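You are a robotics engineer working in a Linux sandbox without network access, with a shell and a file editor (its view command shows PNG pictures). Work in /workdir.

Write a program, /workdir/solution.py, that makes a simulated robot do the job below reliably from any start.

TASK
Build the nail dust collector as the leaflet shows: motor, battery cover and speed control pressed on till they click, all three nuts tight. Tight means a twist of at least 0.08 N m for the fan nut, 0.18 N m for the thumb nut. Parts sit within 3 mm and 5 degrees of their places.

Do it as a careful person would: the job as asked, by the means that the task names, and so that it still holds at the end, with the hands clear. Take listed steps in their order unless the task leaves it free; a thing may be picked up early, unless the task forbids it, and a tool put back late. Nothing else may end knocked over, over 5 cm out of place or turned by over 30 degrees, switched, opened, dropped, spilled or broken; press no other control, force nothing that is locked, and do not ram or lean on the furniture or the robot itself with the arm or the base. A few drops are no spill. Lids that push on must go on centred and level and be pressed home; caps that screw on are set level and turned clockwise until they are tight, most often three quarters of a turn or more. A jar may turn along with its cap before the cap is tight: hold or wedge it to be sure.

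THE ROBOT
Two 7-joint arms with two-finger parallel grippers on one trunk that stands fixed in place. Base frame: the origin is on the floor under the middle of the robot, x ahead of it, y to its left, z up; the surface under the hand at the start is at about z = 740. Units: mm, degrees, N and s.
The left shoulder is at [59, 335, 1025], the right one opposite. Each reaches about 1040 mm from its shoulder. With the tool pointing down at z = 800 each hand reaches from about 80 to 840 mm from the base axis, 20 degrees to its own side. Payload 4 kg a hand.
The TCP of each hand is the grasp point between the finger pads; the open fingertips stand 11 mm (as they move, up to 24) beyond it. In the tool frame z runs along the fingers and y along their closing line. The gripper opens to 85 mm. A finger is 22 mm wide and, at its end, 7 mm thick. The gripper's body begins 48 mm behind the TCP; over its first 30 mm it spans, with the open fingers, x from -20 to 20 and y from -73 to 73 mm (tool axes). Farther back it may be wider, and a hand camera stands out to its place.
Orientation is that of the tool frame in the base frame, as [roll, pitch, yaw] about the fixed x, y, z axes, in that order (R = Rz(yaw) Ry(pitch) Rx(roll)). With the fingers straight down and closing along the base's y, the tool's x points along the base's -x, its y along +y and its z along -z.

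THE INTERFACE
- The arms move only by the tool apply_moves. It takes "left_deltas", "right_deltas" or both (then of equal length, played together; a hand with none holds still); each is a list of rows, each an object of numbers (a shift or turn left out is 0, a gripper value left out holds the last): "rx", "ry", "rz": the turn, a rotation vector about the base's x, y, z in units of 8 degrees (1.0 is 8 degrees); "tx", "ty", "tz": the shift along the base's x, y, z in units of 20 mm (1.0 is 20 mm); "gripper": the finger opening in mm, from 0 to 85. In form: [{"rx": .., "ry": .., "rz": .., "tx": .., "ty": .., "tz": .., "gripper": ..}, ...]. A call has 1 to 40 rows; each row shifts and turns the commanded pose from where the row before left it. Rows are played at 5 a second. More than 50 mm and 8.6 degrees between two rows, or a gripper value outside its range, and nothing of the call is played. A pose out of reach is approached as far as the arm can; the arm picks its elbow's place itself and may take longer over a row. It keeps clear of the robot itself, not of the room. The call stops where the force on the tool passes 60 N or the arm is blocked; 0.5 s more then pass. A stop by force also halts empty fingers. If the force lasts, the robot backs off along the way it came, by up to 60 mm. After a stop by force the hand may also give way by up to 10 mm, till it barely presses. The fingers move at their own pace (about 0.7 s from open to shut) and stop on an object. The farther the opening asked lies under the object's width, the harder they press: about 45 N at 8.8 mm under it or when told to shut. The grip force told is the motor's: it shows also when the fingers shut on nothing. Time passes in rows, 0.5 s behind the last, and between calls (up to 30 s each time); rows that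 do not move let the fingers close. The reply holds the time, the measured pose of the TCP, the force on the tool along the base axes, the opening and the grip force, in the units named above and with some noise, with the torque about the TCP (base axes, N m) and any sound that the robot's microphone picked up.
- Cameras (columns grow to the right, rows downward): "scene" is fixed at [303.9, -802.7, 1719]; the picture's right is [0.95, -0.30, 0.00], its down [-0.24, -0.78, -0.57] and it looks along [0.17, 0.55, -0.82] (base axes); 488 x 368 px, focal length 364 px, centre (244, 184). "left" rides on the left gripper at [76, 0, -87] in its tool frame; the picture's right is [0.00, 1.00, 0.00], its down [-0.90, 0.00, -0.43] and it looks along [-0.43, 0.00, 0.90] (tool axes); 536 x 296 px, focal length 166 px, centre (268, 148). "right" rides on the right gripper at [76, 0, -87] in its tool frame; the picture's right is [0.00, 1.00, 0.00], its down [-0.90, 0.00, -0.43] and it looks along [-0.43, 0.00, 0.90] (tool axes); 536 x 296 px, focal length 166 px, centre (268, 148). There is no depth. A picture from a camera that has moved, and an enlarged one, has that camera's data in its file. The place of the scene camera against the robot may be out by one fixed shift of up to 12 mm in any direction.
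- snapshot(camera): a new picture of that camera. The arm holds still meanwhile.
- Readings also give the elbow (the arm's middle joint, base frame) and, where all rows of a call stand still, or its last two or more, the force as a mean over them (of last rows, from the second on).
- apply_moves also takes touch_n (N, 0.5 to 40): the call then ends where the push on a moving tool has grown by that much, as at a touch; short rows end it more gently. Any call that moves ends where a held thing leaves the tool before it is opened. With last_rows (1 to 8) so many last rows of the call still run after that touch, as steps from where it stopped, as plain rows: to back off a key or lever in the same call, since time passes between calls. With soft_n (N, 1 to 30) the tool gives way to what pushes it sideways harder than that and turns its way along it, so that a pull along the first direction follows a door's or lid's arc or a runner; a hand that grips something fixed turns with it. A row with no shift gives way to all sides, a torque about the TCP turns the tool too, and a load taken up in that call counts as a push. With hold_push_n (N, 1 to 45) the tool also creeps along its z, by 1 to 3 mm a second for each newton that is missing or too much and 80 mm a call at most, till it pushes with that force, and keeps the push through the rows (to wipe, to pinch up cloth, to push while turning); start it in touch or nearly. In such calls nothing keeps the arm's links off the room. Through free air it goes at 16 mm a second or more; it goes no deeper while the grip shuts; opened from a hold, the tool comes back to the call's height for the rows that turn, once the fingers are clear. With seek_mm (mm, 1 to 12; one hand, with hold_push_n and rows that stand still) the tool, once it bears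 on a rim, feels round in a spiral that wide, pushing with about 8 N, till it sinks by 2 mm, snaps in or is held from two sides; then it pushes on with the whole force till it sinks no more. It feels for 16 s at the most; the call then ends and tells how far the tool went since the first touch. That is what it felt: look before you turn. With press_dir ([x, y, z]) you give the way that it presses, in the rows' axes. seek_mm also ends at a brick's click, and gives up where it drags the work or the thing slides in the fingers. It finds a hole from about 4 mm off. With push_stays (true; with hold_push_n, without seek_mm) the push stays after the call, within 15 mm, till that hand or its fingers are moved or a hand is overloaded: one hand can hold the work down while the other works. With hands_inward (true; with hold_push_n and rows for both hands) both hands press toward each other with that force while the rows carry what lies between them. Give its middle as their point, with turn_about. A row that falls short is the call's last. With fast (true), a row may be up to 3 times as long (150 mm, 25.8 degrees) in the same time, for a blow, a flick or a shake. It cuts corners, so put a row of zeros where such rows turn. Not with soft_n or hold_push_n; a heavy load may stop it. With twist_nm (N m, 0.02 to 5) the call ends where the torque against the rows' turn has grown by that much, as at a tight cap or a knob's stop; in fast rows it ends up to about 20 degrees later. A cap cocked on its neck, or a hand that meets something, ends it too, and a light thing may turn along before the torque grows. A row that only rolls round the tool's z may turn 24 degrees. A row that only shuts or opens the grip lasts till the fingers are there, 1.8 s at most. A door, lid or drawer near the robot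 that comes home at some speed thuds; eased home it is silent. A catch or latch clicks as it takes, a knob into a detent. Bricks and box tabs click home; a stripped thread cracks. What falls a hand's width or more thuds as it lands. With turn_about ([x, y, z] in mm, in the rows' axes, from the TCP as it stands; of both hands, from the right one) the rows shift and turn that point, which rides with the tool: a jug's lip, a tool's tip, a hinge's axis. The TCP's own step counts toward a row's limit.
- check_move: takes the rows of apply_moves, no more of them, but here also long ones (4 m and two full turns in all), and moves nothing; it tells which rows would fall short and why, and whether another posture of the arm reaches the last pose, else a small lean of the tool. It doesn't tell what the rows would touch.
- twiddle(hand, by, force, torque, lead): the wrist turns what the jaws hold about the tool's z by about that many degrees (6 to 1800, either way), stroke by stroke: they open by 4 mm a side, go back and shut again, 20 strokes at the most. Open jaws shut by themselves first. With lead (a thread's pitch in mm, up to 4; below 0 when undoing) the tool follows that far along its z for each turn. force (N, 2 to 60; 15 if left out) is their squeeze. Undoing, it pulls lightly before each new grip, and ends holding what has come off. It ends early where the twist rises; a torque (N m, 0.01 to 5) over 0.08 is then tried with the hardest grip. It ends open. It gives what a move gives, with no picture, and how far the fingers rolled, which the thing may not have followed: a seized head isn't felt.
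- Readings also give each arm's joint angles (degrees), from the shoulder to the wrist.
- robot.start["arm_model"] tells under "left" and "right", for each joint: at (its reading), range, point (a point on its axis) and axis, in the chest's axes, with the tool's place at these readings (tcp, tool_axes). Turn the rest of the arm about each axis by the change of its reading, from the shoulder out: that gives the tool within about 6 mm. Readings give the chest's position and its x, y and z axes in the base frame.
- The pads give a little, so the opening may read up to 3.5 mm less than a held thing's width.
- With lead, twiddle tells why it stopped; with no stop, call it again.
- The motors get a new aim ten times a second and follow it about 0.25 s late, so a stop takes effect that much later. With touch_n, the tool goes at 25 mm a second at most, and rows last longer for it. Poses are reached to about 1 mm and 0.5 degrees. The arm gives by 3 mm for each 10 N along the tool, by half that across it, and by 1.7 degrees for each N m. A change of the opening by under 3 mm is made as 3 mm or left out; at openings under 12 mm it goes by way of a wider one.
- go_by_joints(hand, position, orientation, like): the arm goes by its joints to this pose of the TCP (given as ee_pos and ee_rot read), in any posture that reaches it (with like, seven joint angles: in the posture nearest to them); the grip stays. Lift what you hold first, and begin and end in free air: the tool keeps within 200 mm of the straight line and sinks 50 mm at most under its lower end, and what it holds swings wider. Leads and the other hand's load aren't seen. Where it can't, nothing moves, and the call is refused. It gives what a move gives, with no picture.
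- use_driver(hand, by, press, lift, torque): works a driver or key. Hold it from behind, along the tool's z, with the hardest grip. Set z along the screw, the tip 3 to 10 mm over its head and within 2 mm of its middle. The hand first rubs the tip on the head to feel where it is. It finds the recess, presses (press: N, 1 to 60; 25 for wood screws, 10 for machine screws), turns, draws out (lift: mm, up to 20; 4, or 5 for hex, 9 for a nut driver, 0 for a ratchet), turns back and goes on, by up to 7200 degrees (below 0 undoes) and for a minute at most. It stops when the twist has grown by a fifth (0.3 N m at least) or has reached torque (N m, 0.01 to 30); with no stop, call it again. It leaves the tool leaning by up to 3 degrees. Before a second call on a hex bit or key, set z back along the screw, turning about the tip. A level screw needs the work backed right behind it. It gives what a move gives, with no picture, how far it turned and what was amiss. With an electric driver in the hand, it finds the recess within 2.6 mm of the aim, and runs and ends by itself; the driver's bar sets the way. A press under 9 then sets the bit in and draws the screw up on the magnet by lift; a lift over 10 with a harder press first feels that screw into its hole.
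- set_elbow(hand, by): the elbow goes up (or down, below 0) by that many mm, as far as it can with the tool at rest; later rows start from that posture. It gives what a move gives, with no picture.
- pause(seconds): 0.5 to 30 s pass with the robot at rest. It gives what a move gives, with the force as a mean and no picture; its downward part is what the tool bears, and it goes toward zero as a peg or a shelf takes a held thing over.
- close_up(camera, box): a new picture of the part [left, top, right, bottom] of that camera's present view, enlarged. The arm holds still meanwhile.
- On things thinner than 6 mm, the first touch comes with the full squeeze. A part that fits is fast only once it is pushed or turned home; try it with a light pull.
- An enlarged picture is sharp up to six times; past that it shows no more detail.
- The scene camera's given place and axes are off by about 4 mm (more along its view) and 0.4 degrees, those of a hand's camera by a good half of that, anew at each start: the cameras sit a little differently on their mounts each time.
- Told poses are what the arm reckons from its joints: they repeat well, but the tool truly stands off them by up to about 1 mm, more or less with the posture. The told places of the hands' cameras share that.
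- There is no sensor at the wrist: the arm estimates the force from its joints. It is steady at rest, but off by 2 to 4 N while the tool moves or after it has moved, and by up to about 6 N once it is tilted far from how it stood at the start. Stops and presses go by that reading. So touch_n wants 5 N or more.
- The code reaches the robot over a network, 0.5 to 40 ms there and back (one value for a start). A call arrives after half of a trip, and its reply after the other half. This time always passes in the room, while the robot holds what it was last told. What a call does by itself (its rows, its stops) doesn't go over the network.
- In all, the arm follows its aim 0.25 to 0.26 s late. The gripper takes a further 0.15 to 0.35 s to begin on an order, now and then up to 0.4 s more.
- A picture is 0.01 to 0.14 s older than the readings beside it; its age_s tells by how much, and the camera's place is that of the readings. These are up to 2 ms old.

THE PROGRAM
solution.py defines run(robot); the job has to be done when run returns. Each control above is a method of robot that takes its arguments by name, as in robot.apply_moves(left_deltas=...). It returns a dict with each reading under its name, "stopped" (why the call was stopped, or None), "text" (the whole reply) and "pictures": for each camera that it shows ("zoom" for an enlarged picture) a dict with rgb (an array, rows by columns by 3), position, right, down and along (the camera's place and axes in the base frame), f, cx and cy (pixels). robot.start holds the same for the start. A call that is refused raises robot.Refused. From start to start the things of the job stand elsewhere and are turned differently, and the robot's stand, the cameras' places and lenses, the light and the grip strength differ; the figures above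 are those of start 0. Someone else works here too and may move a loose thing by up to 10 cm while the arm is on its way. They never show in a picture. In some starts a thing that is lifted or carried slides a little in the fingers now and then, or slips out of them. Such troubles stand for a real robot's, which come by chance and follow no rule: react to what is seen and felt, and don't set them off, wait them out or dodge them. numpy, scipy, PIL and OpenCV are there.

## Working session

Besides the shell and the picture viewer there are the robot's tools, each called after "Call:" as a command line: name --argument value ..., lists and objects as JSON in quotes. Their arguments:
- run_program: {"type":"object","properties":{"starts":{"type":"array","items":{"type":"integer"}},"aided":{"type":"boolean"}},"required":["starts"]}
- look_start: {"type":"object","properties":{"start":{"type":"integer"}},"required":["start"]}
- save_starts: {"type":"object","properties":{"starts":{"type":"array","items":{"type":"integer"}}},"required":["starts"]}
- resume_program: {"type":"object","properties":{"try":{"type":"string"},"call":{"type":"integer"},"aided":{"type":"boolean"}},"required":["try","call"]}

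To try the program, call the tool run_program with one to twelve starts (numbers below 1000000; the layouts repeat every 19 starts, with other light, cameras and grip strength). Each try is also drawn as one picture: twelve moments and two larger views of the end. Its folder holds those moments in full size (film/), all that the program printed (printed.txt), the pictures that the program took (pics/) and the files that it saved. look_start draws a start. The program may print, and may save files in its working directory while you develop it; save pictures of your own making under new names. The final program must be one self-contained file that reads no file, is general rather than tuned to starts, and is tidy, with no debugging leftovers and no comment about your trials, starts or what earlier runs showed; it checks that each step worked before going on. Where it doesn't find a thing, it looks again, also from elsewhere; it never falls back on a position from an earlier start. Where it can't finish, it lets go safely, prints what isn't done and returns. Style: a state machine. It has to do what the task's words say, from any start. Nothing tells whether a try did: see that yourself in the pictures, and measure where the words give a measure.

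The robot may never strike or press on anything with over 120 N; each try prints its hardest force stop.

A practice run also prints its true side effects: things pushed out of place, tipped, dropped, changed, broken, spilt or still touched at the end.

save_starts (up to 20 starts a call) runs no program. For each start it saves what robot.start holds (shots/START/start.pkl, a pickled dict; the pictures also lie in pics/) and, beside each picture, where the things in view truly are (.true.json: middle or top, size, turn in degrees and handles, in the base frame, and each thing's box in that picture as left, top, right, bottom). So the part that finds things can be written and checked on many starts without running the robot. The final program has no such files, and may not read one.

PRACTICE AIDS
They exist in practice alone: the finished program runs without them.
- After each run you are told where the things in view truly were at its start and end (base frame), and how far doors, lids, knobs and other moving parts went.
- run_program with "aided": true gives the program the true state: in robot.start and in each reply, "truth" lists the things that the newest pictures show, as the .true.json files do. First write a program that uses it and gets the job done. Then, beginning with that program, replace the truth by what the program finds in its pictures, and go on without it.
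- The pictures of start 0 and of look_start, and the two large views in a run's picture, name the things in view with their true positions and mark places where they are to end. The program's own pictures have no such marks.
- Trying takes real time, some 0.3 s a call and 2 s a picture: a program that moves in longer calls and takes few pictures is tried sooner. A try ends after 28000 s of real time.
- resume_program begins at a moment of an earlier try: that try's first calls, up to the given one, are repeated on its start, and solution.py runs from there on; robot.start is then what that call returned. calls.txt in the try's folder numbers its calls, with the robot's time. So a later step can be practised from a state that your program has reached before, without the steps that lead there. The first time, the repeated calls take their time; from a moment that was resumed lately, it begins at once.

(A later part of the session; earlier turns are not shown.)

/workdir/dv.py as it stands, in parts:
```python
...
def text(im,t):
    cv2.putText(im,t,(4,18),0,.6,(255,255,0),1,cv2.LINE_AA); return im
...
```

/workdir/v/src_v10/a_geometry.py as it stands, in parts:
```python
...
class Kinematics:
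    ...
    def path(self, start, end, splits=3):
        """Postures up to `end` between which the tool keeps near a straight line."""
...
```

Call:
run_program --starts '[116,117,118,119,120,121,122,123,124,125,126,127]' --aided false

```text
start 116: the program ran to its end; ended at 1370 s after 868 calls; force stops 0; side effects: none; picture: runs/057_start116/film.png
truly, at the start (base frame, mm): fan wheel middle [317.0, 454.0, 748.0], turned 98.0 degrees; battery middle [618.0, 143.0, 772.0], turned 164.0 degrees; battery middle [490.0, -115.0, 772.0], turned -91.0 degrees; battery middle [614.0, -171.0, 772.0], turned 54.0 degrees; pleated filter middle [368.0, -154.0, 752.0], turned -103.0 degrees; pleated filter middle [325.0, -284.0, 752.0], turned -110.0 degrees; top grille middle [585.0, 348.0, 748.0], turned 89.0 degrees; wrist pad middle [550.0, -374.0, 755.0], turned 118.0 degrees; fan motor middle [454.0, 439.0, 758.0], turned 15.0 degrees; fan nut middle [410.0, 208.0, 746.0], turned -77.0 degrees; battery cover middle [430.0, -384.0, 756.0], turned -89.0 degrees; speed control middle [263.0, -38.0, 748.0], turned 142.0 degrees; thumb nut middle [288.0, 124.0, 746.0], turned -83.0 degrees; thumb nut middle [304.0, 37.0, 746.0], turned -141.0 degrees; collector housing middle [465.0, 49.0, 788.0], turned -90.0 degrees; battery rack middle [555.0, -160.0, 751.0], turned -90.0 degrees
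truly, at the end (base frame, mm): fan wheel middle [486.0, 88.0, 772.0], turned 3.0 degrees; battery middle [511.0, -36.0, 777.0], turned -180.0 degrees; battery middle [534.0, -36.0, 777.0], turned -90.0 degrees; battery middle [486.0, -36.0, 777.0], turned 38.0 degrees; pleated filter middle [486.0, 122.0, 809.0], turned -90.0 degrees; pleated filter middle [485.0, 54.0, 809.0], turned -90.0 degrees; top grille middle [486.0, 89.0, 831.0], turned -90.0 degrees; wrist pad middle [385.0, 88.0, 807.0], turned -90.0 degrees; fan motor middle [486.0, 88.0, 768.0], turned -44.0 degrees; fan nut middle [486.0, 88.0, 787.0], turned 98.0 degrees; battery cover middle [510.0, -36.0, 799.0], turned -90.0 degrees; speed control middle [439.0, -36.0, 790.0], turned -157.0 degrees; thumb nut middle [486.0, 10.0, 832.0], turned 49.0 degrees; thumb nut middle [486.0, 166.0, 832.0], turned -30.0 degrees
the fan motor is in
the fan wheel is in
the fan motor has come loose
the fan nut is in
the battery is in
the battery is in
the battery is in
the battery cover is in
the speed control is in
the filter is in
the filter is in
the grille is in
the thumb nut is in
the thumb nut is in
the wrist pad is in
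The dust collector is built.

start 117: the program ran to its end; ended at 1604 s after 1034 calls; force stops 0; side effects: none; picture: runs/057_start117/film.png
truly, at the start (base frame, mm): fan wheel middle [376.0, 383.0, 748.0], turned -32.0 degrees; battery middle [379.0, -35.0, 772.0], turned 166.0 degrees; battery middle [679.0, 99.0, 772.0], turned -27.0 degrees; battery middle [637.0, -139.0, 772.0], turned -168.0 degrees; pleated filter middle [366.0, -208.0, 752.0], turned 84.0 degrees; pleated filter middle [445.0, -334.0, 752.0], turned -97.0 degrees; top grille middle [588.0, 277.0, 748.0], turned -70.0 degrees; wrist pad middle [575.0, -515.0, 755.0], turned 17.0 degrees; fan motor middle [325.0, -54.0, 758.0], turned -31.0 degrees; fan nut middle [323.0, -121.0, 746.0], turned 65.0 degrees; battery cover middle [625.0, -391.0, 756.0], turned -46.0 degrees; speed control middle [367.0, 28.0, 748.0], turned -46.0 degrees; thumb nut middle [273.0, -116.0, 746.0], turned -99.0 degrees; thumb nut middle [399.0, 157.0, 746.0], turned 69.0 degrees; collector housing middle [515.0, -1.0, 788.0], turned -90.0 degrees; battery rack middle [628.0, -209.0, 751.0], turned -88.0 degrees
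truly, at the end (base frame, mm): fan wheel middle [540.0, 35.0, 773.0], turned -96.0 degrees; battery middle [588.0, -89.0, 777.0], turned -179.0 degrees; battery middle [564.0, -90.0, 777.0], turned -151.0 degrees; pleated filter middle [541.0, 0.0, 809.0], turned 90.0 degrees; pleated filter middle [540.0, 69.0, 809.0], turned -90.0 degrees; top grille middle [540.0, 35.0, 831.0], turned -90.0 degrees; wrist pad middle [439.0, 35.0, 807.0], turned 90.0 degrees; fan motor middle [540.0, 34.0, 768.0], turned 121.0 degrees; fan nut middle [540.0, 34.0, 787.0], turned -178.0 degrees; battery cover middle [564.0, -90.0, 799.0], turned -90.0 degrees; speed control middle [493.0, -90.0, 790.0], turned -60.0 degrees; thumb nut middle [540.0, -44.0, 832.0], turned -8.0 degrees; thumb nut middle [540.0, 112.0, 832.0], turned 2.0 degrees
grasp: the fan motor was not where it had been seen
carry: the part slipped out of the fingers
the fan motor is in
the fan wheel is in
the fan motor has come loose
the fan motor has come loose
the fan motor has come loose
the fan nut is in
the battery is in
the battery is in
the battery is in
the battery cover is in
the speed control is in
carry: the part slipped out of the fingers
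the filter is in
the filter is in
the grille is in
carry: the part slipped out of the fingers
the thumb nut is in
the thumb nut is in
the wrist pad is in
The dust collector is built.

start 118: the program ran to its end; ended at 1429 s after 917 calls; force stops 0; side effects: none; picture: runs/057_start118/film.png
truly, at the start (base frame, mm): fan wheel middle [457.0, 165.0, 748.0], turned 153.0 degrees; battery middle [680.0, -474.0, 772.0], turned 121.0 degrees; battery middle [479.0, -270.0, 772.0], turned -107.0 degrees; battery middle [741.0, -112.0, 772.0], turned -154.0 degrees; pleated filter middle [596.0, -451.0, 752.0], turned 172.0 degrees; pleated filter middle [460.0, -484.0, 752.0], turned 179.0 degrees; top grille middle [664.0, 182.0, 748.0], turned 4.0 degrees; wrist pad middle [602.0, -623.0, 755.0], turned 66.0 degrees; fan motor middle [771.0, -52.0, 758.0], turned -109.0 degrees; fan nut middle [468.0, -70.0, 746.0], turned 109.0 degrees; battery cover middle [764.0, -503.0, 756.0], turned 89.0 degrees; speed control middle [424.0, -273.0, 748.0], turned -47.0 degrees; thumb nut middle [631.0, -345.0, 746.0], turned -101.0 degrees; thumb nut middle [418.0, -82.0, 746.0], turned -175.0 degrees; collector housing middle [615.0, -151.0, 788.0], turned -90.0 degrees; battery rack middle [705.0, -360.0, 751.0], turned -90.0 degrees
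truly, at the end (base frame, mm): fan wheel middle [638.0, -118.0, 772.0], turned 98.0 degrees; battery middle [685.0, -241.0, 777.0], turned 150.0 degrees; battery middle [660.0, -241.0, 777.0], turned -122.0 degrees; pleated filter middle [640.0, -82.0, 809.0], turned -91.0 degrees; pleated filter middle [639.0, -152.0, 809.0], turned -91.0 degrees; top grille middle [639.0, -117.0, 831.0], turned 89.0 degrees; wrist pad middle [538.0, -115.0, 807.0], turned -91.0 degrees; fan motor middle [639.0, -118.0, 768.0], turned 45.0 degrees; fan nut middle [639.0, -118.0, 787.0], turned -135.0 degrees; battery cover middle [661.0, -242.0, 799.0], turned 89.0 degrees; speed control middle [590.0, -240.0, 790.0], turned -63.0 degrees; thumb nut middle [640.0, -39.0, 832.0], turned 20.0 degrees; thumb nut middle [638.0, -195.0, 832.0], turned -70.0 degrees
the fan motor is in
the fan wheel is in
the fan motor has come loose
the fan motor has come loose
the fan nut is in
the battery is in
the battery is in
the battery is in
the battery cover is in
the speed control is in
the filter is in
the filter is in
the grille is in
the thumb nut is in
the thumb nut is in
the wrist pad is in
The dust collector is built.

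start 119: the program ran to its end; ended at 1498 s after 964 calls; force stops 0; side effects: none; picture: runs/057_start119/film.png
truly, at the start (base frame, mm): fan wheel middle [502.0, 266.0, 748.0], turned -104.0 degrees; battery middle [899.0, -393.0, 772.0], turned 5.0 degrees; battery middle [423.0, -340.0, 772.0], turned -178.0 degrees; battery middle [754.0, -142.0, 772.0], turned 30.0 degrees; pleated filter middle [536.0, -355.0, 752.0], turned -98.0 degrees; pleated filter middle [555.0, -460.0, 752.0], turned -88.0 degrees; top grille middle [688.0, 143.0, 748.0], turned -111.0 degrees; wrist pad middle [563.0, -541.0, 755.0], turned 2.0 degrees; fan motor middle [768.0, -81.0, 758.0], turned 59.0 degrees; fan nut middle [478.0, -122.0, 746.0], turned 3.0 degrees; battery cover middle [608.0, -625.0, 756.0], turned 88.0 degrees; speed control middle [465.0, -188.0, 748.0], turned -24.0 degrees; thumb nut middle [430.0, 40.0, 746.0], turned -63.0 degrees; thumb nut middle [427.0, -401.0, 746.0], turned -140.0 degrees; collector housing middle [615.0, -151.0, 788.0], turned -90.0 degrees; battery rack middle [705.0, -360.0, 751.0], turned -90.0 degrees
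truly, at the end (base frame, mm): fan wheel middle [639.0, -117.0, 773.0], turned -145.0 degrees; battery middle [640.0, -240.0, 777.0], turned -10.0 degrees; battery middle [687.0, -240.0, 777.0], turned -162.0 degrees; battery middle [663.0, -240.0, 777.0], turned 15.0 degrees; pleated filter middle [640.0, -151.0, 809.0], turned -90.0 degrees; pleated filter middle [640.0, -82.0, 809.0], turned 90.0 degrees; top grille middle [640.0, -116.0, 831.0], turned -90.0 degrees; wrist pad middle [538.0, -116.0, 807.0], turned 90.0 degrees; fan motor middle [639.0, -116.0, 768.0], turned -164.0 degrees; fan nut middle [639.0, -116.0, 787.0], turned 130.0 degrees; battery cover middle [663.0, -240.0, 799.0], turned 90.0 degrees; speed control middle [592.0, -240.0, 790.0], turned -37.0 degrees; thumb nut middle [640.0, -38.0, 832.0], turned 35.0 degrees; thumb nut middle [639.0, -194.0, 832.0], turned 13.0 degrees
the fan motor is in
the fan wheel is in
the fan motor has come loose
the fan motor has come loose
the fan nut is in
the battery is in
the battery is in
the battery is in
the battery cover is in
the speed control is in
the filter is in
the filter is in
the grille is in
the thumb nut is in
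the thumb nut is in
the wrist pad is in
The dust collector is built.

start 120: the program ran to its end; ended at 1307 s after 830 calls; force stops 0; side effects: none; picture: runs/057_start120/film.png
truly, at the start (base frame, mm): fan wheel middle [387.0, 280.0, 748.0], turned -136.0 degrees; battery middle [615.0, -491.0, 772.0], turned 0.0 degrees; battery middle [432.0, -164.0, 772.0], turned 101.0 degrees; battery middle [694.0, -124.0, 772.0], turned -7.0 degrees; pleated filter middle [538.0, -293.0, 752.0], turned -86.0 degrees; pleated filter middle [360.0, -333.0, 752.0], turned 176.0 degrees; top grille middle [604.0, 158.0, 748.0], turned -163.0 degrees; wrist pad middle [428.0, -498.0, 755.0], turned 38.0 degrees; fan motor middle [435.0, 108.0, 758.0], turned -139.0 degrees; fan nut middle [360.0, 27.0, 746.0], turned -4.0 degrees; battery cover middle [739.0, -561.0, 756.0], turned -136.0 degrees; speed control middle [367.0, 149.0, 748.0], turned 50.0 degrees; thumb nut middle [391.0, -102.0, 746.0], turned -158.0 degrees; thumb nut middle [433.0, -352.0, 746.0], turned -40.0 degrees; collector housing middle [565.0, -101.0, 788.0], turned -90.0 degrees; battery rack middle [655.0, -310.0, 751.0], turned -90.0 degrees
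truly, at the end (base frame, mm): fan wheel middle [589.0, -67.0, 772.0], turned -177.0 degrees; battery middle [639.0, -189.0, 777.0], turned 31.0 degrees; battery middle [614.0, -189.0, 777.0], turned 73.0 degrees; battery middle [590.0, -190.0, 777.0], turned -6.0 degrees; pleated filter middle [589.0, -31.0, 809.0], turned -90.0 degrees; pleated filter middle [590.0, -101.0, 809.0], turned -90.0 degrees; top grille middle [590.0, -66.0, 831.0], turned 90.0 degrees; wrist pad middle [488.0, -66.0, 807.0], turned 90.0 degrees; fan motor middle [589.0, -66.0, 768.0], turned 20.0 degrees; fan nut middle [589.0, -66.0, 787.0], turned 124.0 degrees; battery cover middle [614.0, -190.0, 799.0], turned -90.0 degrees; speed control middle [543.0, -190.0, 790.0], turned -9.0 degrees; thumb nut middle [589.0, 12.0, 832.0], turned -26.0 degrees; thumb nut middle [590.0, -144.0, 832.0], turned 103.0 degrees
the fan motor is in
the fan wheel is in
the fan motor has come loose
the fan nut is in
the battery is in
the battery is in
the battery is in
the battery cover is in
the speed control is in
the filter is in
the filter is in
the grille is in
the thumb nut is in
the thumb nut is in
the wrist pad is in
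The dust collector is built.

start 121: the program ran to its end; ended at 1503 s after 949 calls; force stops 0; side effects: none; picture: runs/057_start121/film.png
truly, at the start (base frame, mm): fan wheel middle [457.0, 352.0, 748.0], turned 109.0 degrees; battery middle [703.0, -149.0, 772.0], turned -11.0 degrees; battery middle [756.0, -105.0, 772.0], turned 128.0 degrees; battery middle [579.0, -367.0, 772.0], turned -47.0 degrees; pleated filter middle [490.0, -181.0, 752.0], turned -94.0 degrees; pleated filter middle [465.0, -300.0, 752.0], turned -84.0 degrees; top grille middle [654.0, 312.0, 748.0], turned 0.0 degrees; wrist pad middle [807.0, -372.0, 755.0], turned 27.0 degrees; fan motor middle [450.0, 223.0, 758.0], turned 46.0 degrees; fan nut middle [407.0, 124.0, 746.0], turned -34.0 degrees; battery cover middle [598.0, -293.0, 756.0], turned -178.0 degrees; speed control middle [392.0, -91.0, 748.0], turned -140.0 degrees; thumb nut middle [390.0, 59.0, 746.0], turned -113.0 degrees; thumb nut middle [450.0, -375.0, 746.0], turned 52.0 degrees; collector housing middle [565.0, -1.0, 788.0], turned -90.0 degrees; battery rack middle [655.0, -210.0, 751.0], turned -90.0 degrees
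truly, at the end (base frame, mm): fan wheel middle [591.0, 34.0, 772.0], turned -62.0 degrees; battery middle [638.0, -90.0, 777.0], turned 4.0 degrees; battery middle [591.0, -90.0, 777.0], turned 128.0 degrees; battery middle [614.0, -89.0, 777.0], turned -47.0 degrees; pleated filter middle [590.0, 69.0, 809.0], turned -90.0 degrees; pleated filter middle [591.0, 0.0, 809.0], turned 90.0 degrees; top grille middle [590.0, 35.0, 831.0], turned -90.0 degrees; wrist pad middle [489.0, 34.0, 807.0], turned 90.0 degrees; fan motor middle [590.0, 34.0, 768.0], turned -176.0 degrees; fan nut middle [590.0, 34.0, 787.0], turned -57.0 degrees; battery cover middle [614.0, -90.0, 799.0], turned 90.0 degrees; speed control middle [543.0, -90.0, 790.0], turned -169.0 degrees; thumb nut middle [590.0, 112.0, 832.0], turned 27.0 degrees; thumb nut middle [590.0, -44.0, 832.0], turned -164.0 degrees
the fan motor is in
the fan wheel is in
grasp: the fan nut was not where it had been seen
the fan motor has come loose
the fan motor has come loose
the fan nut is in
the battery is in
the battery is in
the battery is in
the battery cover is in
the speed control is in
the filter is in
the filter has slid in the fingers
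the filter is in
the grille has slid in the fingers
the grille is in
the thumb nut is in
the thumb nut is in
grasp: the part slipped out of the fingers
the wrist pad is in
The dust collector is built.

start 122: the program ran to its end; ended at 1520 s after 972 calls; force stops 0; side effects: none; picture: runs/057_start122/film.png
truly, at the start (base frame, mm): fan wheel middle [408.0, 311.0, 748.0], turned 113.0 degrees; battery middle [683.0, 12.0, 772.0], turned 120.0 degrees; battery middle [681.0, -32.0, 772.0], turned 59.0 degrees; battery middle [352.0, -149.0, 772.0], turned -55.0 degrees; pleated filter middle [457.0, -146.0, 752.0], turned -63.0 degrees; pleated filter middle [462.0, -278.0, 752.0], turned -95.0 degrees; top grille middle [599.0, 314.0, 748.0], turned 99.0 degrees; wrist pad middle [423.0, -418.0, 755.0], turned -93.0 degrees; fan motor middle [334.0, -8.0, 758.0], turned -1.0 degrees; fan nut middle [313.0, 62.0, 746.0], turned 24.0 degrees; battery cover middle [609.0, -292.0, 756.0], turned -61.0 degrees; speed control middle [300.0, -105.0, 748.0], turned 153.0 degrees; thumb nut middle [303.0, 325.0, 746.0], turned -175.0 degrees; thumb nut middle [345.0, 137.0, 746.0], turned -153.0 degrees; collector housing middle [515.0, 49.0, 788.0], turned -90.0 degrees; battery rack middle [605.0, -160.0, 751.0], turned -90.0 degrees
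truly, at the end (base frame, mm): fan wheel middle [537.0, 81.0, 773.0], turned 55.0 degrees; battery middle [563.0, -42.0, 777.0], turned -179.0 degrees; battery middle [539.0, -42.0, 777.0], turned 31.0 degrees; pleated filter middle [538.0, 47.0, 809.0], turned 90.0 degrees; pleated filter middle [537.0, 117.0, 809.0], turned -90.0 degrees; top grille middle [538.0, 81.0, 831.0], turned 91.0 degrees; wrist pad middle [436.0, 81.0, 807.0], turned 90.0 degrees; fan motor middle [537.0, 82.0, 768.0], turned -12.0 degrees; fan nut middle [537.0, 82.0, 787.0], turned 158.0 degrees; battery cover middle [562.0, -42.0, 799.0], turned -89.0 degrees; speed control middle [491.0, -43.0, 790.0], turned 109.0 degrees; thumb nut middle [538.0, 4.0, 832.0], turned -53.0 degrees; thumb nut middle [537.0, 160.0, 832.0], turned -53.0 degrees
the fan motor is in
the fan wheel is in
the fan motor has come loose
the fan nut is in
the battery is in
the battery is in
the battery is in
the battery cover is in
the speed control is in
the filter is in
the filter is in
the grille is in
the thumb nut is in
carry: the part slipped out of the fingers
the thumb nut is in
grasp: the part slipped out of the fingers
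the wrist pad is in
The dust collector is built.

start 123: the program ran to its end; ended at 1498 s after 935 calls; force stops 0; side effects: none; picture: runs/057_start123/film.png
truly, at the start (base frame, mm): fan wheel middle [488.0, 194.0, 748.0], turned -109.0 degrees; battery middle [660.0, -295.0, 772.0], turned -110.0 degrees; battery middle [348.0, -132.0, 772.0], turned -178.0 degrees; battery middle [655.0, -338.0, 772.0], turned -37.0 degrees; pleated filter middle [431.0, -356.0, 752.0], turned -91.0 degrees; pleated filter middle [508.0, -483.0, 752.0], turned -97.0 degrees; top grille middle [674.0, 148.0, 748.0], turned 105.0 degrees; wrist pad middle [497.0, -662.0, 755.0], turned 27.0 degrees; fan motor middle [435.0, 20.0, 758.0], turned -92.0 degrees; fan nut middle [319.0, -15.0, 746.0], turned -113.0 degrees; battery cover middle [313.0, -430.0, 756.0], turned 2.0 degrees; speed control middle [317.0, -293.0, 748.0], turned -145.0 degrees; thumb nut middle [307.0, 192.0, 746.0], turned 19.0 degrees; thumb nut middle [377.0, -225.0, 746.0], turned -85.0 degrees; collector housing middle [515.0, -151.0, 788.0], turned -90.0 degrees; battery rack middle [605.0, -360.0, 751.0], turned -90.0 degrees
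truly, at the end (base frame, mm): fan wheel middle [537.0, -118.0, 773.0], turned -172.0 degrees; battery middle [583.0, -242.0, 777.0], turned -155.0 degrees; battery middle [536.0, -241.0, 777.0], turned 149.0 degrees; battery middle [559.0, -242.0, 777.0], turned -37.0 degrees; pleated filter middle [537.0, -153.0, 809.0], turned 89.0 degrees; pleated filter middle [538.0, -83.0, 809.0], turned 89.0 degrees; top grille middle [538.0, -118.0, 831.0], turned 89.0 degrees; wrist pad middle [437.0, -116.0, 807.0], turned 89.0 degrees; fan motor middle [537.0, -117.0, 768.0], turned 22.0 degrees; battery cover middle [560.0, -242.0, 799.0], turned 90.0 degrees; thumb nut middle [536.0, -195.0, 832.0], turned 42.0 degrees; thumb nut middle [538.0, -39.0, 832.0], turned 52.0 degrees; battery rack middle [605.0, -360.0, 751.0], turned -90.0 degrees
carry: the part slipped out of the fingers
carry: the part slipped out of the fingers
the fan motor is in
the fan wheel is in
the fan motor has come loose
the fan nut is in
the battery is in
the battery is in
the battery is in
the battery cover is in
the speed control is in
the filter is in
the filter is in
the grille has slid in the fingers
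the grille is in
the thumb nut is in
the thumb nut is in
the wrist pad is in
The dust collector is built.

start 124: the program ran to its end; ended at 1387 s after 898 calls; force stops 0; side effects: none; picture: runs/057_start124/film.png
truly, at the start (base frame, mm): fan wheel middle [359.0, 191.0, 748.0], turned -157.0 degrees; battery middle [679.0, -313.0, 772.0], turned 179.0 degrees; battery middle [443.0, -527.0, 772.0], turned -154.0 degrees; battery middle [684.0, -189.0, 772.0], turned -107.0 degrees; pleated filter middle [476.0, -351.0, 752.0], turned -98.0 degrees; pleated filter middle [392.0, -452.0, 752.0], turned 96.0 degrees; top grille middle [578.0, 126.0, 748.0], turned -54.0 degrees; wrist pad middle [552.0, -549.0, 755.0], turned -99.0 degrees; fan motor middle [336.0, -28.0, 758.0], turned -132.0 degrees; fan nut middle [352.0, -122.0, 746.0], turned -51.0 degrees; battery cover middle [641.0, -555.0, 756.0], turned -170.0 degrees; speed control middle [325.0, -184.0, 748.0], turned -155.0 degrees; thumb nut middle [411.0, 16.0, 746.0], turned -145.0 degrees; thumb nut middle [322.0, -306.0, 746.0], turned 111.0 degrees; collector housing middle [515.0, -151.0, 788.0], turned -90.0 degrees; battery rack middle [605.0, -360.0, 751.0], turned -90.0 degrees
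truly, at the end (base frame, mm): fan wheel middle [538.0, -119.0, 773.0], turned 158.0 degrees; battery middle [563.0, -241.0, 777.0], turned 180.0 degrees; battery middle [540.0, -241.0, 777.0], turned -123.0 degrees; battery middle [588.0, -241.0, 777.0], turned -106.0 degrees; pleated filter middle [539.0, -83.0, 809.0], turned -90.0 degrees; pleated filter middle [539.0, -153.0, 809.0], turned -90.0 degrees; top grille middle [538.0, -117.0, 831.0], turned -90.0 degrees; wrist pad middle [438.0, -118.0, 807.0], turned 90.0 degrees; fan motor middle [539.0, -118.0, 768.0], turned -150.0 degrees; fan nut middle [539.0, -118.0, 787.0], turned 52.0 degrees; battery cover middle [563.0, -241.0, 799.0], turned -89.0 degrees; speed control middle [492.0, -242.0, 790.0], turned -126.0 degrees; thumb nut middle [538.0, -40.0, 832.0], turned -95.0 degrees; thumb nut middle [539.0, -196.0, 832.0], turned -107.0 degrees; battery rack middle [605.0, -360.0, 751.0], turned -90.0 degrees
the fan motor is in
the fan wheel is in
the fan motor has come loose
the fan motor has come loose
the fan nut is in
the battery is in
the battery is in
the battery is in
the battery cover is in
grasp: the speed control was not where it had been seen
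the speed control is in
the filter is in
the filter has slid in the fingers
the filter is in
the grille is in
the thumb nut is in
the thumb nut is in
the wrist pad is in
The dust collector is built.

start 125: the program ran to its end; ended at 1420 s after 916 calls; force stops 0; side effects: none; picture: runs/057_start125/film.png
truly, at the start (base frame, mm): fan wheel middle [433.0, 377.0, 748.0], turned -6.0 degrees; battery middle [361.0, -156.0, 772.0], turned 139.0 degrees; battery middle [589.0, -340.0, 772.0], turned 47.0 degrees; battery middle [709.0, -218.0, 772.0], turned 20.0 degrees; pleated filter middle [528.0, -202.0, 752.0], turned -83.0 degrees; pleated filter middle [486.0, -319.0, 752.0], turned -73.0 degrees; top grille middle [629.0, 248.0, 748.0], turned -31.0 degrees; wrist pad middle [508.0, -489.0, 755.0], turned 131.0 degrees; fan motor middle [417.0, 160.0, 758.0], turned -18.0 degrees; fan nut middle [380.0, 223.0, 746.0], turned 145.0 degrees; battery cover middle [690.0, -364.0, 756.0], turned 43.0 degrees; speed control middle [408.0, -57.0, 748.0], turned 0.0 degrees; thumb nut middle [401.0, 54.0, 746.0], turned -131.0 degrees; thumb nut middle [350.0, 163.0, 746.0], turned -31.0 degrees; collector housing middle [565.0, -1.0, 788.0], turned -90.0 degrees; battery rack middle [655.0, -210.0, 751.0], turned -90.0 degrees
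truly, at the end (base frame, mm): fan wheel middle [590.0, 35.0, 773.0], turned -80.0 degrees; battery middle [589.0, -90.0, 777.0], turned 6.0 degrees; pleated filter middle [589.0, 0.0, 809.0], turned -90.0 degrees; pleated filter middle [589.0, 69.0, 809.0], turned 90.0 degrees; top grille middle [590.0, 35.0, 831.0], turned -90.0 degrees; wrist pad middle [488.0, 34.0, 807.0], turned 90.0 degrees; fan motor middle [589.0, 34.0, 768.0], turned -11.0 degrees; fan nut middle [589.0, 34.0, 787.0], turned -119.0 degrees; battery cover middle [613.0, -90.0, 799.0], turned 90.0 degrees; speed control middle [542.0, -90.0, 790.0], turned -45.0 degrees; thumb nut middle [589.0, 112.0, 832.0], turned -30.0 degrees; thumb nut middle [589.0, -44.0, 832.0], turned 60.0 degrees
the fan motor is in
the fan wheel is in
the fan motor has come loose
the fan motor has come loose
the fan motor has come loose
the fan nut is in
the battery is in
the battery is in
the battery is in
the battery cover is in
the speed control is in
the filter is in
the filter is in
the grille is in
the thumb nut is in
the thumb nut is in
grasp: the wrist pad was not where it had been seen
the wrist pad is in
The dust collector is built.

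start 126: the program ran to its end; ended at 1345 s after 855 calls; force stops 0; side effects: none; picture: runs/057_start126/film.png
truly, at the start (base frame, mm): fan wheel middle [416.0, 69.0, 748.0], turned -45.0 degrees; battery middle [405.0, -252.0, 772.0], turned 114.0 degrees; battery middle [700.0, -242.0, 772.0], turned -76.0 degrees; battery middle [539.0, -554.0, 772.0], turned 84.0 degrees; pleated filter middle [436.0, -346.0, 752.0], turned -81.0 degrees; pleated filter middle [501.0, -464.0, 752.0], turned -82.0 degrees; top grille middle [696.0, 128.0, 748.0], turned 178.0 degrees; wrist pad middle [613.0, -647.0, 755.0], turned 160.0 degrees; fan motor middle [491.0, 239.0, 758.0], turned 128.0 degrees; fan nut middle [429.0, -103.0, 746.0], turned 116.0 degrees; battery cover middle [655.0, -504.0, 756.0], turned -127.0 degrees; speed control middle [385.0, -496.0, 748.0], turned -122.0 degrees; thumb nut middle [523.0, 40.0, 746.0], turned -173.0 degrees; thumb nut middle [556.0, -329.0, 746.0], turned 37.0 degrees; collector housing middle [565.0, -151.0, 788.0], turned -90.0 degrees; battery rack middle [655.0, -360.0, 751.0], turned -90.0 degrees
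truly, at the end (base frame, mm): fan wheel middle [590.0, -116.0, 772.0], turned -92.0 degrees; battery middle [587.0, -240.0, 777.0], turned 99.0 degrees; battery middle [612.0, -240.0, 777.0], turned -77.0 degrees; battery middle [635.0, -242.0, 777.0], turned 128.0 degrees; pleated filter middle [589.0, -151.0, 809.0], turned 89.0 degrees; pleated filter middle [590.0, -81.0, 809.0], turned 89.0 degrees; top grille middle [590.0, -116.0, 831.0], turned 89.0 degrees; wrist pad middle [488.0, -114.0, 807.0], turned -91.0 degrees; fan motor middle [589.0, -116.0, 768.0], turned -94.0 degrees; fan nut middle [589.0, -116.0, 787.0], turned -179.0 degrees; battery cover middle [611.0, -241.0, 799.0], turned -91.0 degrees; speed control middle [540.0, -239.0, 790.0], turned -93.0 degrees; thumb nut middle [591.0, -38.0, 832.0], turned -79.0 degrees; thumb nut middle [588.0, -194.0, 832.0], turned -141.0 degrees
the fan motor is in
the fan wheel is in
the fan motor has come loose
the fan motor has come loose
the fan motor has come loose
the fan nut is in
the battery is in
the battery is in
the battery is in
the battery cover is in
the speed control is in
the filter is in
the filter is in
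the grille is in
the thumb nut is in
the thumb nut is in
the wrist pad is in
The dust collector is built.

start 127: the program ran to its end; ended at 1408 s after 901 calls; force stops 0; side effects: none; picture: runs/057_start127/film.png
truly, at the start (base frame, mm): fan wheel middle [390.0, 344.0, 748.0], turned 144.0 degrees; battery middle [677.0, -8.0, 772.0], turned -113.0 degrees; battery middle [550.0, -291.0, 772.0], turned 177.0 degrees; battery middle [343.0, -91.0, 772.0], turned 105.0 degrees; pleated filter middle [433.0, -259.0, 752.0], turned -86.0 degrees; pleated filter middle [440.0, -355.0, 752.0], turned -90.0 degrees; top grille middle [598.0, 330.0, 748.0], turned 34.0 degrees; wrist pad middle [469.0, -488.0, 755.0], turned -54.0 degrees; fan motor middle [582.0, 177.0, 758.0], turned -64.0 degrees; fan nut middle [316.0, 50.0, 746.0], turned -15.0 degrees; battery cover middle [641.0, -403.0, 756.0], turned 12.0 degrees; speed control middle [330.0, -32.0, 748.0], turned 134.0 degrees; thumb nut middle [653.0, -77.0, 746.0], turned 51.0 degrees; thumb nut middle [292.0, -326.0, 746.0], turned -79.0 degrees; collector housing middle [515.0, -51.0, 788.0], turned -90.0 degrees; battery rack middle [605.0, -260.0, 751.0], turned -90.0 degrees
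truly, at the end (base frame, mm): fan wheel middle [541.0, -16.0, 773.0], turned 80.0 degrees; battery middle [589.0, -139.0, 777.0], turned -128.0 degrees; battery middle [541.0, -140.0, 777.0], turned 177.0 degrees; battery middle [565.0, -140.0, 777.0], turned 166.0 degrees; pleated filter middle [542.0, -50.0, 809.0], turned -90.0 degrees; pleated filter middle [542.0, 19.0, 809.0], turned 90.0 degrees; top grille middle [542.0, -15.0, 831.0], turned -90.0 degrees; wrist pad middle [440.0, -15.0, 807.0], turned 90.0 degrees; fan motor middle [541.0, -15.0, 768.0], turned -106.0 degrees; fan nut middle [541.0, -15.0, 787.0], turned 66.0 degrees; battery cover middle [565.0, -139.0, 799.0], turned 91.0 degrees; speed control middle [494.0, -139.0, 790.0], turned 90.0 degrees; thumb nut middle [542.0, 63.0, 832.0], turned 143.0 degrees; thumb nut middle [541.0, -93.0, 832.0], turned 76.0 degrees
the fan motor is in
the fan wheel is in
the fan motor has come loose
the fan motor has come loose
the fan motor has come loose
the fan motor has come loose
the fan nut is in
the battery is in
the battery is in
the battery is in
the battery cover is in
the speed control is in
the filter is in
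the filter is in
the grille is in
the thumb nut is in
the thumb nut is in
the wrist pad is in
The dust collector is built.
```

```bash
cd /workdir && cmp solution.py v/solution_057.py && echo same && wc -l solution.py && python -m py_compile solution.py && ls runs | tail -14 && ls runs/057_start123 && tail -25 runs/057_start123/printed.txt
```

```text
same
2320 solution.py
056_start115
056_start116
057_start116
057_start117
057_start118
057_start119
057_start120
057_start121
057_start122
057_start123
057_start124
057_start125
057_start126
057_start127
calls.txt
film
film.png
pics
printed.txt
solution.py
carry: the part slipped out of the fingers
carry: the part slipped out of the fingers
the fan motor is in
the fan wheel is in
the fan motor has come loose
the fan nut is in
the battery is in
the battery is in
the battery is in
the battery cover is in
the speed control is in
the filter is in
the filter is in
the grille has slid in the fingers
the grille is in
the thumb nut is in
the thumb nut is in
the wrist pad is in
The dust collector is built.
```

View /workdir/runs/057_start123/film.png

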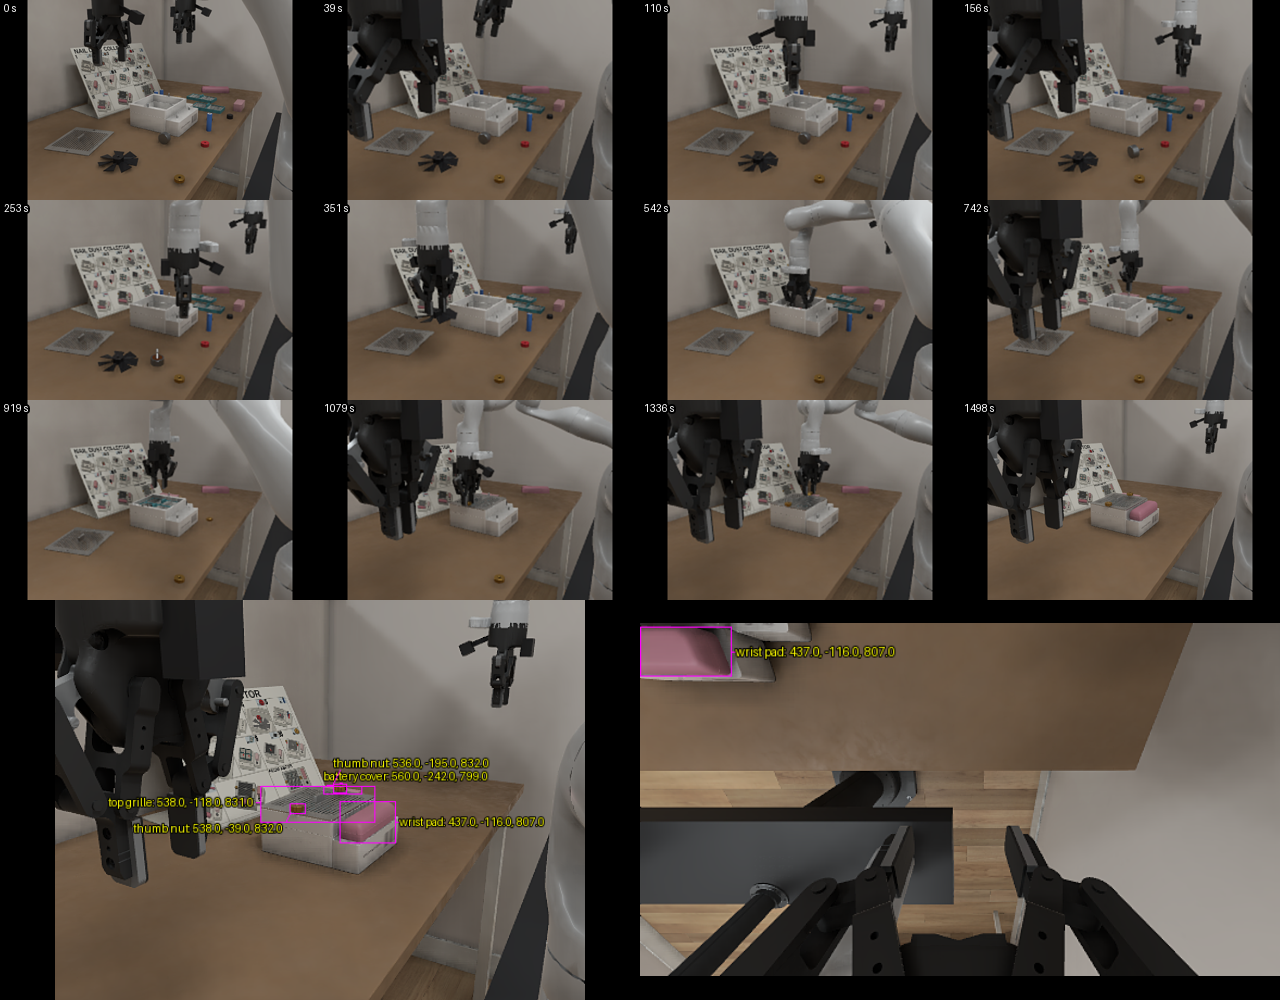

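```bash
cd /workdir && ls runs/057_start123/pics | grep png | tail -30; ls runs/057_start123/pics | grep -c png; ls runs/057_start123/film; for s in 118 119 120 121 122 123 124 125 126 127; do echo == $s; grep -v ' is in$' runs/057_start$s/printed.txt | sort | uniq -c; done
```

```text
668_zoom.png
674_zoom.png
680_zoom.png
683_zoom.png
692_zoom.png
695_zoom.png
783_zoom.png
784_zoom.png
788_zoom.png
791_zoom.png
796_zoom.png
801_zoom.png
805_zoom.png
816_zoom.png
819_zoom.png
824_zoom.png
830_zoom.png
833_zoom.png
842_zoom.png
845_zoom.png
955_zoom.png
956_zoom.png
961_zoom.png
964_zoom.png
967_zoom.png
972_zoom.png
977_zoom.png
980_zoom.png
994_zoom.png
995_zoom.png
170
00_0s.png
01_39s.png
02_110s.png
03_156s.png
04_253s.png
05_351s.png
06_542s.png
07_742s.png
08_919s.png
09_1079s.png
10_1336s.png
11_1498s.png
== 118
      1 The dust collector is built.
      2 the fan motor has come loose
== 119
      1 The dust collector is built.
      2 the fan motor has come loose
== 120
      1 The dust collector is built.
      1 the fan motor has come loose
== 121
      1 The dust collector is built.
      1 grasp: the fan nut was not where it had been seen
      1 grasp: the part slipped out of the fingers
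      2 the fan motor has come loose
      1 the filter has slid in the fingers
      1 the grille has slid in the fingers
== 122
      1 The dust collector is built.
      1 carry: the part slipped out of the fingers
      1 grasp: the part slipped out of the fingers
      1 the fan motor has come loose
== 123
      1 The dust collector is built.
      2 carry: the part slipped out of the fingers
      1 the fan motor has come loose
      1 the grille has slid in the fingers
== 124
      1 The dust collector is built.
      1 grasp: the speed control was not where it had been seen
      2 the fan motor has come loose
      1 the filter has slid in the fingers
== 125
      1 The dust collector is built.
      1 grasp: the wrist pad was not where it had been seen
      3 the fan motor has come loose
== 126
      1 The dust collector is built.
      3 the fan motor has come loose
== 127
      1 The dust collector is built.
      4 the fan motor has come loose
```

```bash
cd /workdir && python - <<'E'
from PIL import Image, ImageDraw
import glob,os
fs=sorted(glob.glob('runs/057_start123/pics/*.png'))[-24:]
W,H=400,260
im=Image.new('RGB',(W*4,H*6))
for i,f in enumerate(fs):
    p=Image.open(f).convert('RGB'); p.thumbnail((W,H))
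    d=ImageDraw.Draw(p); d.text((3,3),os.path.basename(f),fill=(255,255,0))
    im.paste(p,((i%4)*W,(i//4)*H))
im.save('/tmp/sheet123.png')
E
```

```text
(no output)
```

View /tmp/sheet123.png

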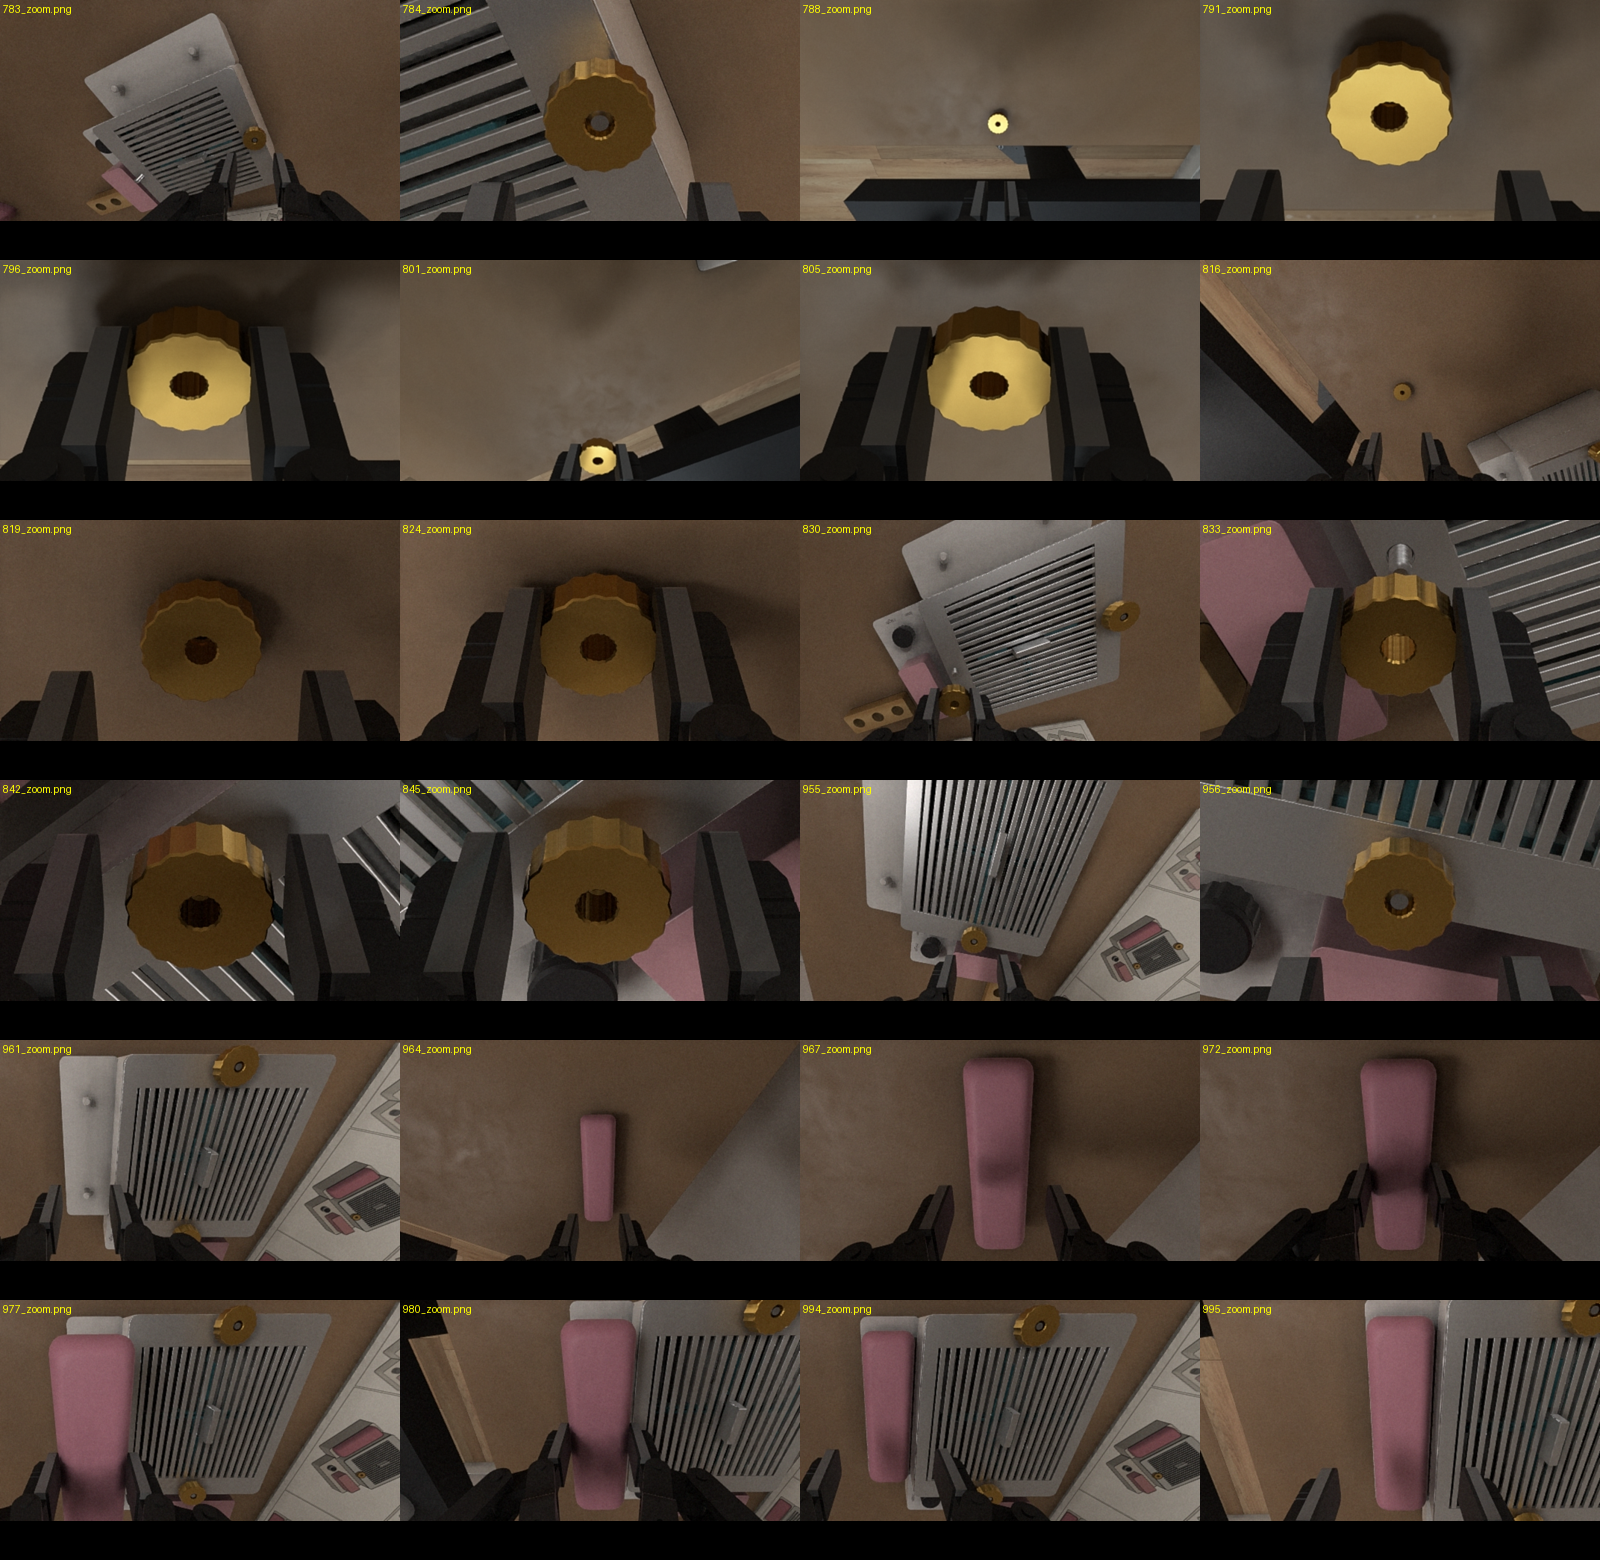

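```bash
cd /workdir && for r in 036 049 055 056 057; do for d in runs/${r}_start*; do if grep -q 'The dust collector is built' $d/printed.txt; then echo "$d built"; else echo "$d FAILED: $(tail -4 $d/printed.txt | tr '\n' '|' | cut -c1-420)"; fi; done; done | awk '/FAILED/{print} /built$/{n++} END{print n" built"}'; grep -c 'slipped out' runs/057_start*/printed.txt; grep -c 'come loose' runs/057_start*/printed.txt; cmp solution.py runs/057_start127/solution.py && echo identical
```

```text
runs/036_start48 FAILED: recover: a pose was out of reach|recover: a pose was out of reach|recover: a pose was out of reach|Not done: fan motor, fan wheel, fan nut, battery, battery, battery, battery cover, speed control, filter, filter, grille, thumb nut, thumb nut, wrist pad (a pose was out of reach).|
runs/049_start66 FAILED: examine: what seemed to be the thumb nut could not be made out|examine: what seemed to be the thumb nut could not be made out|examine: what seemed to be the thumb nut could not be made out|Not done: thumb nut, wrist pad (what seemed to be the thumb nut could not be made out).|
runs/055_start100 FAILED: examine: what seemed to be the thumb nut could not be made out|examine: what seemed to be the thumb nut could not be made out|examine: what seemed to be the thumb nut could not be made out|Not done: thumb nut, wrist pad (what seemed to be the thumb nut could not be made out).|
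runs/055_start103 FAILED: Not done: fan motor, fan wheel, fan nut, battery, battery, battery, battery cover, speed control, filter, filter, grille, thumb nut, thumb nut, wrist pad (too many tries).|
runs/056_start112 FAILED: examine: what seemed to be the battery could not be made out|examine: what seemed to be the battery could not be made out|survey: the battery was not found|Not done: battery, battery cover, speed control, filter, filter, grille, thumb nut, thumb nut, wrist pad (the battery was not found).|
runs/056_start116 FAILED: calibrate: the housing looked different from different sides|calibrate: the housing looked different from different sides|calibrate: the housing looked different from different sides|Not done: fan motor, fan wheel, fan nut, battery, battery, battery, battery cover, speed control, filter, filter, grille, thumb nut, thumb nut, wrist pad (the housing looked different from different sides).|
46 built
runs/057_start116/printed.txt:0
runs/057_start117/printed.txt:3
runs/057_start118/printed.txt:0
runs/057_start119/printed.txt:0
runs/057_start120/printed.txt:0
runs/057_start121/printed.txt:1
runs/057_start122/printed.txt:2
runs/057_start123/printed.txt:2
runs/057_start124/printed.txt:0
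runs/057_start125/printed.txt:0
runs/057_start126/printed.txt:0
runs/057_start127/printed.txt:0
runs/057_start116/printed.txt:1
runs/057_start117/printed.txt:3
runs/057_start118/printed.txt:2
runs/057_start119/printed.txt:2
runs/057_start120/printed.txt:1
runs/057_start121/printed.txt:2
runs/057_start122/printed.txt:1
runs/057_start123/printed.txt:1
runs/057_start124/printed.txt:2
runs/057_start125/printed.txt:3
runs/057_start126/printed.txt:3
runs/057_start127/printed.txt:4
identical
```

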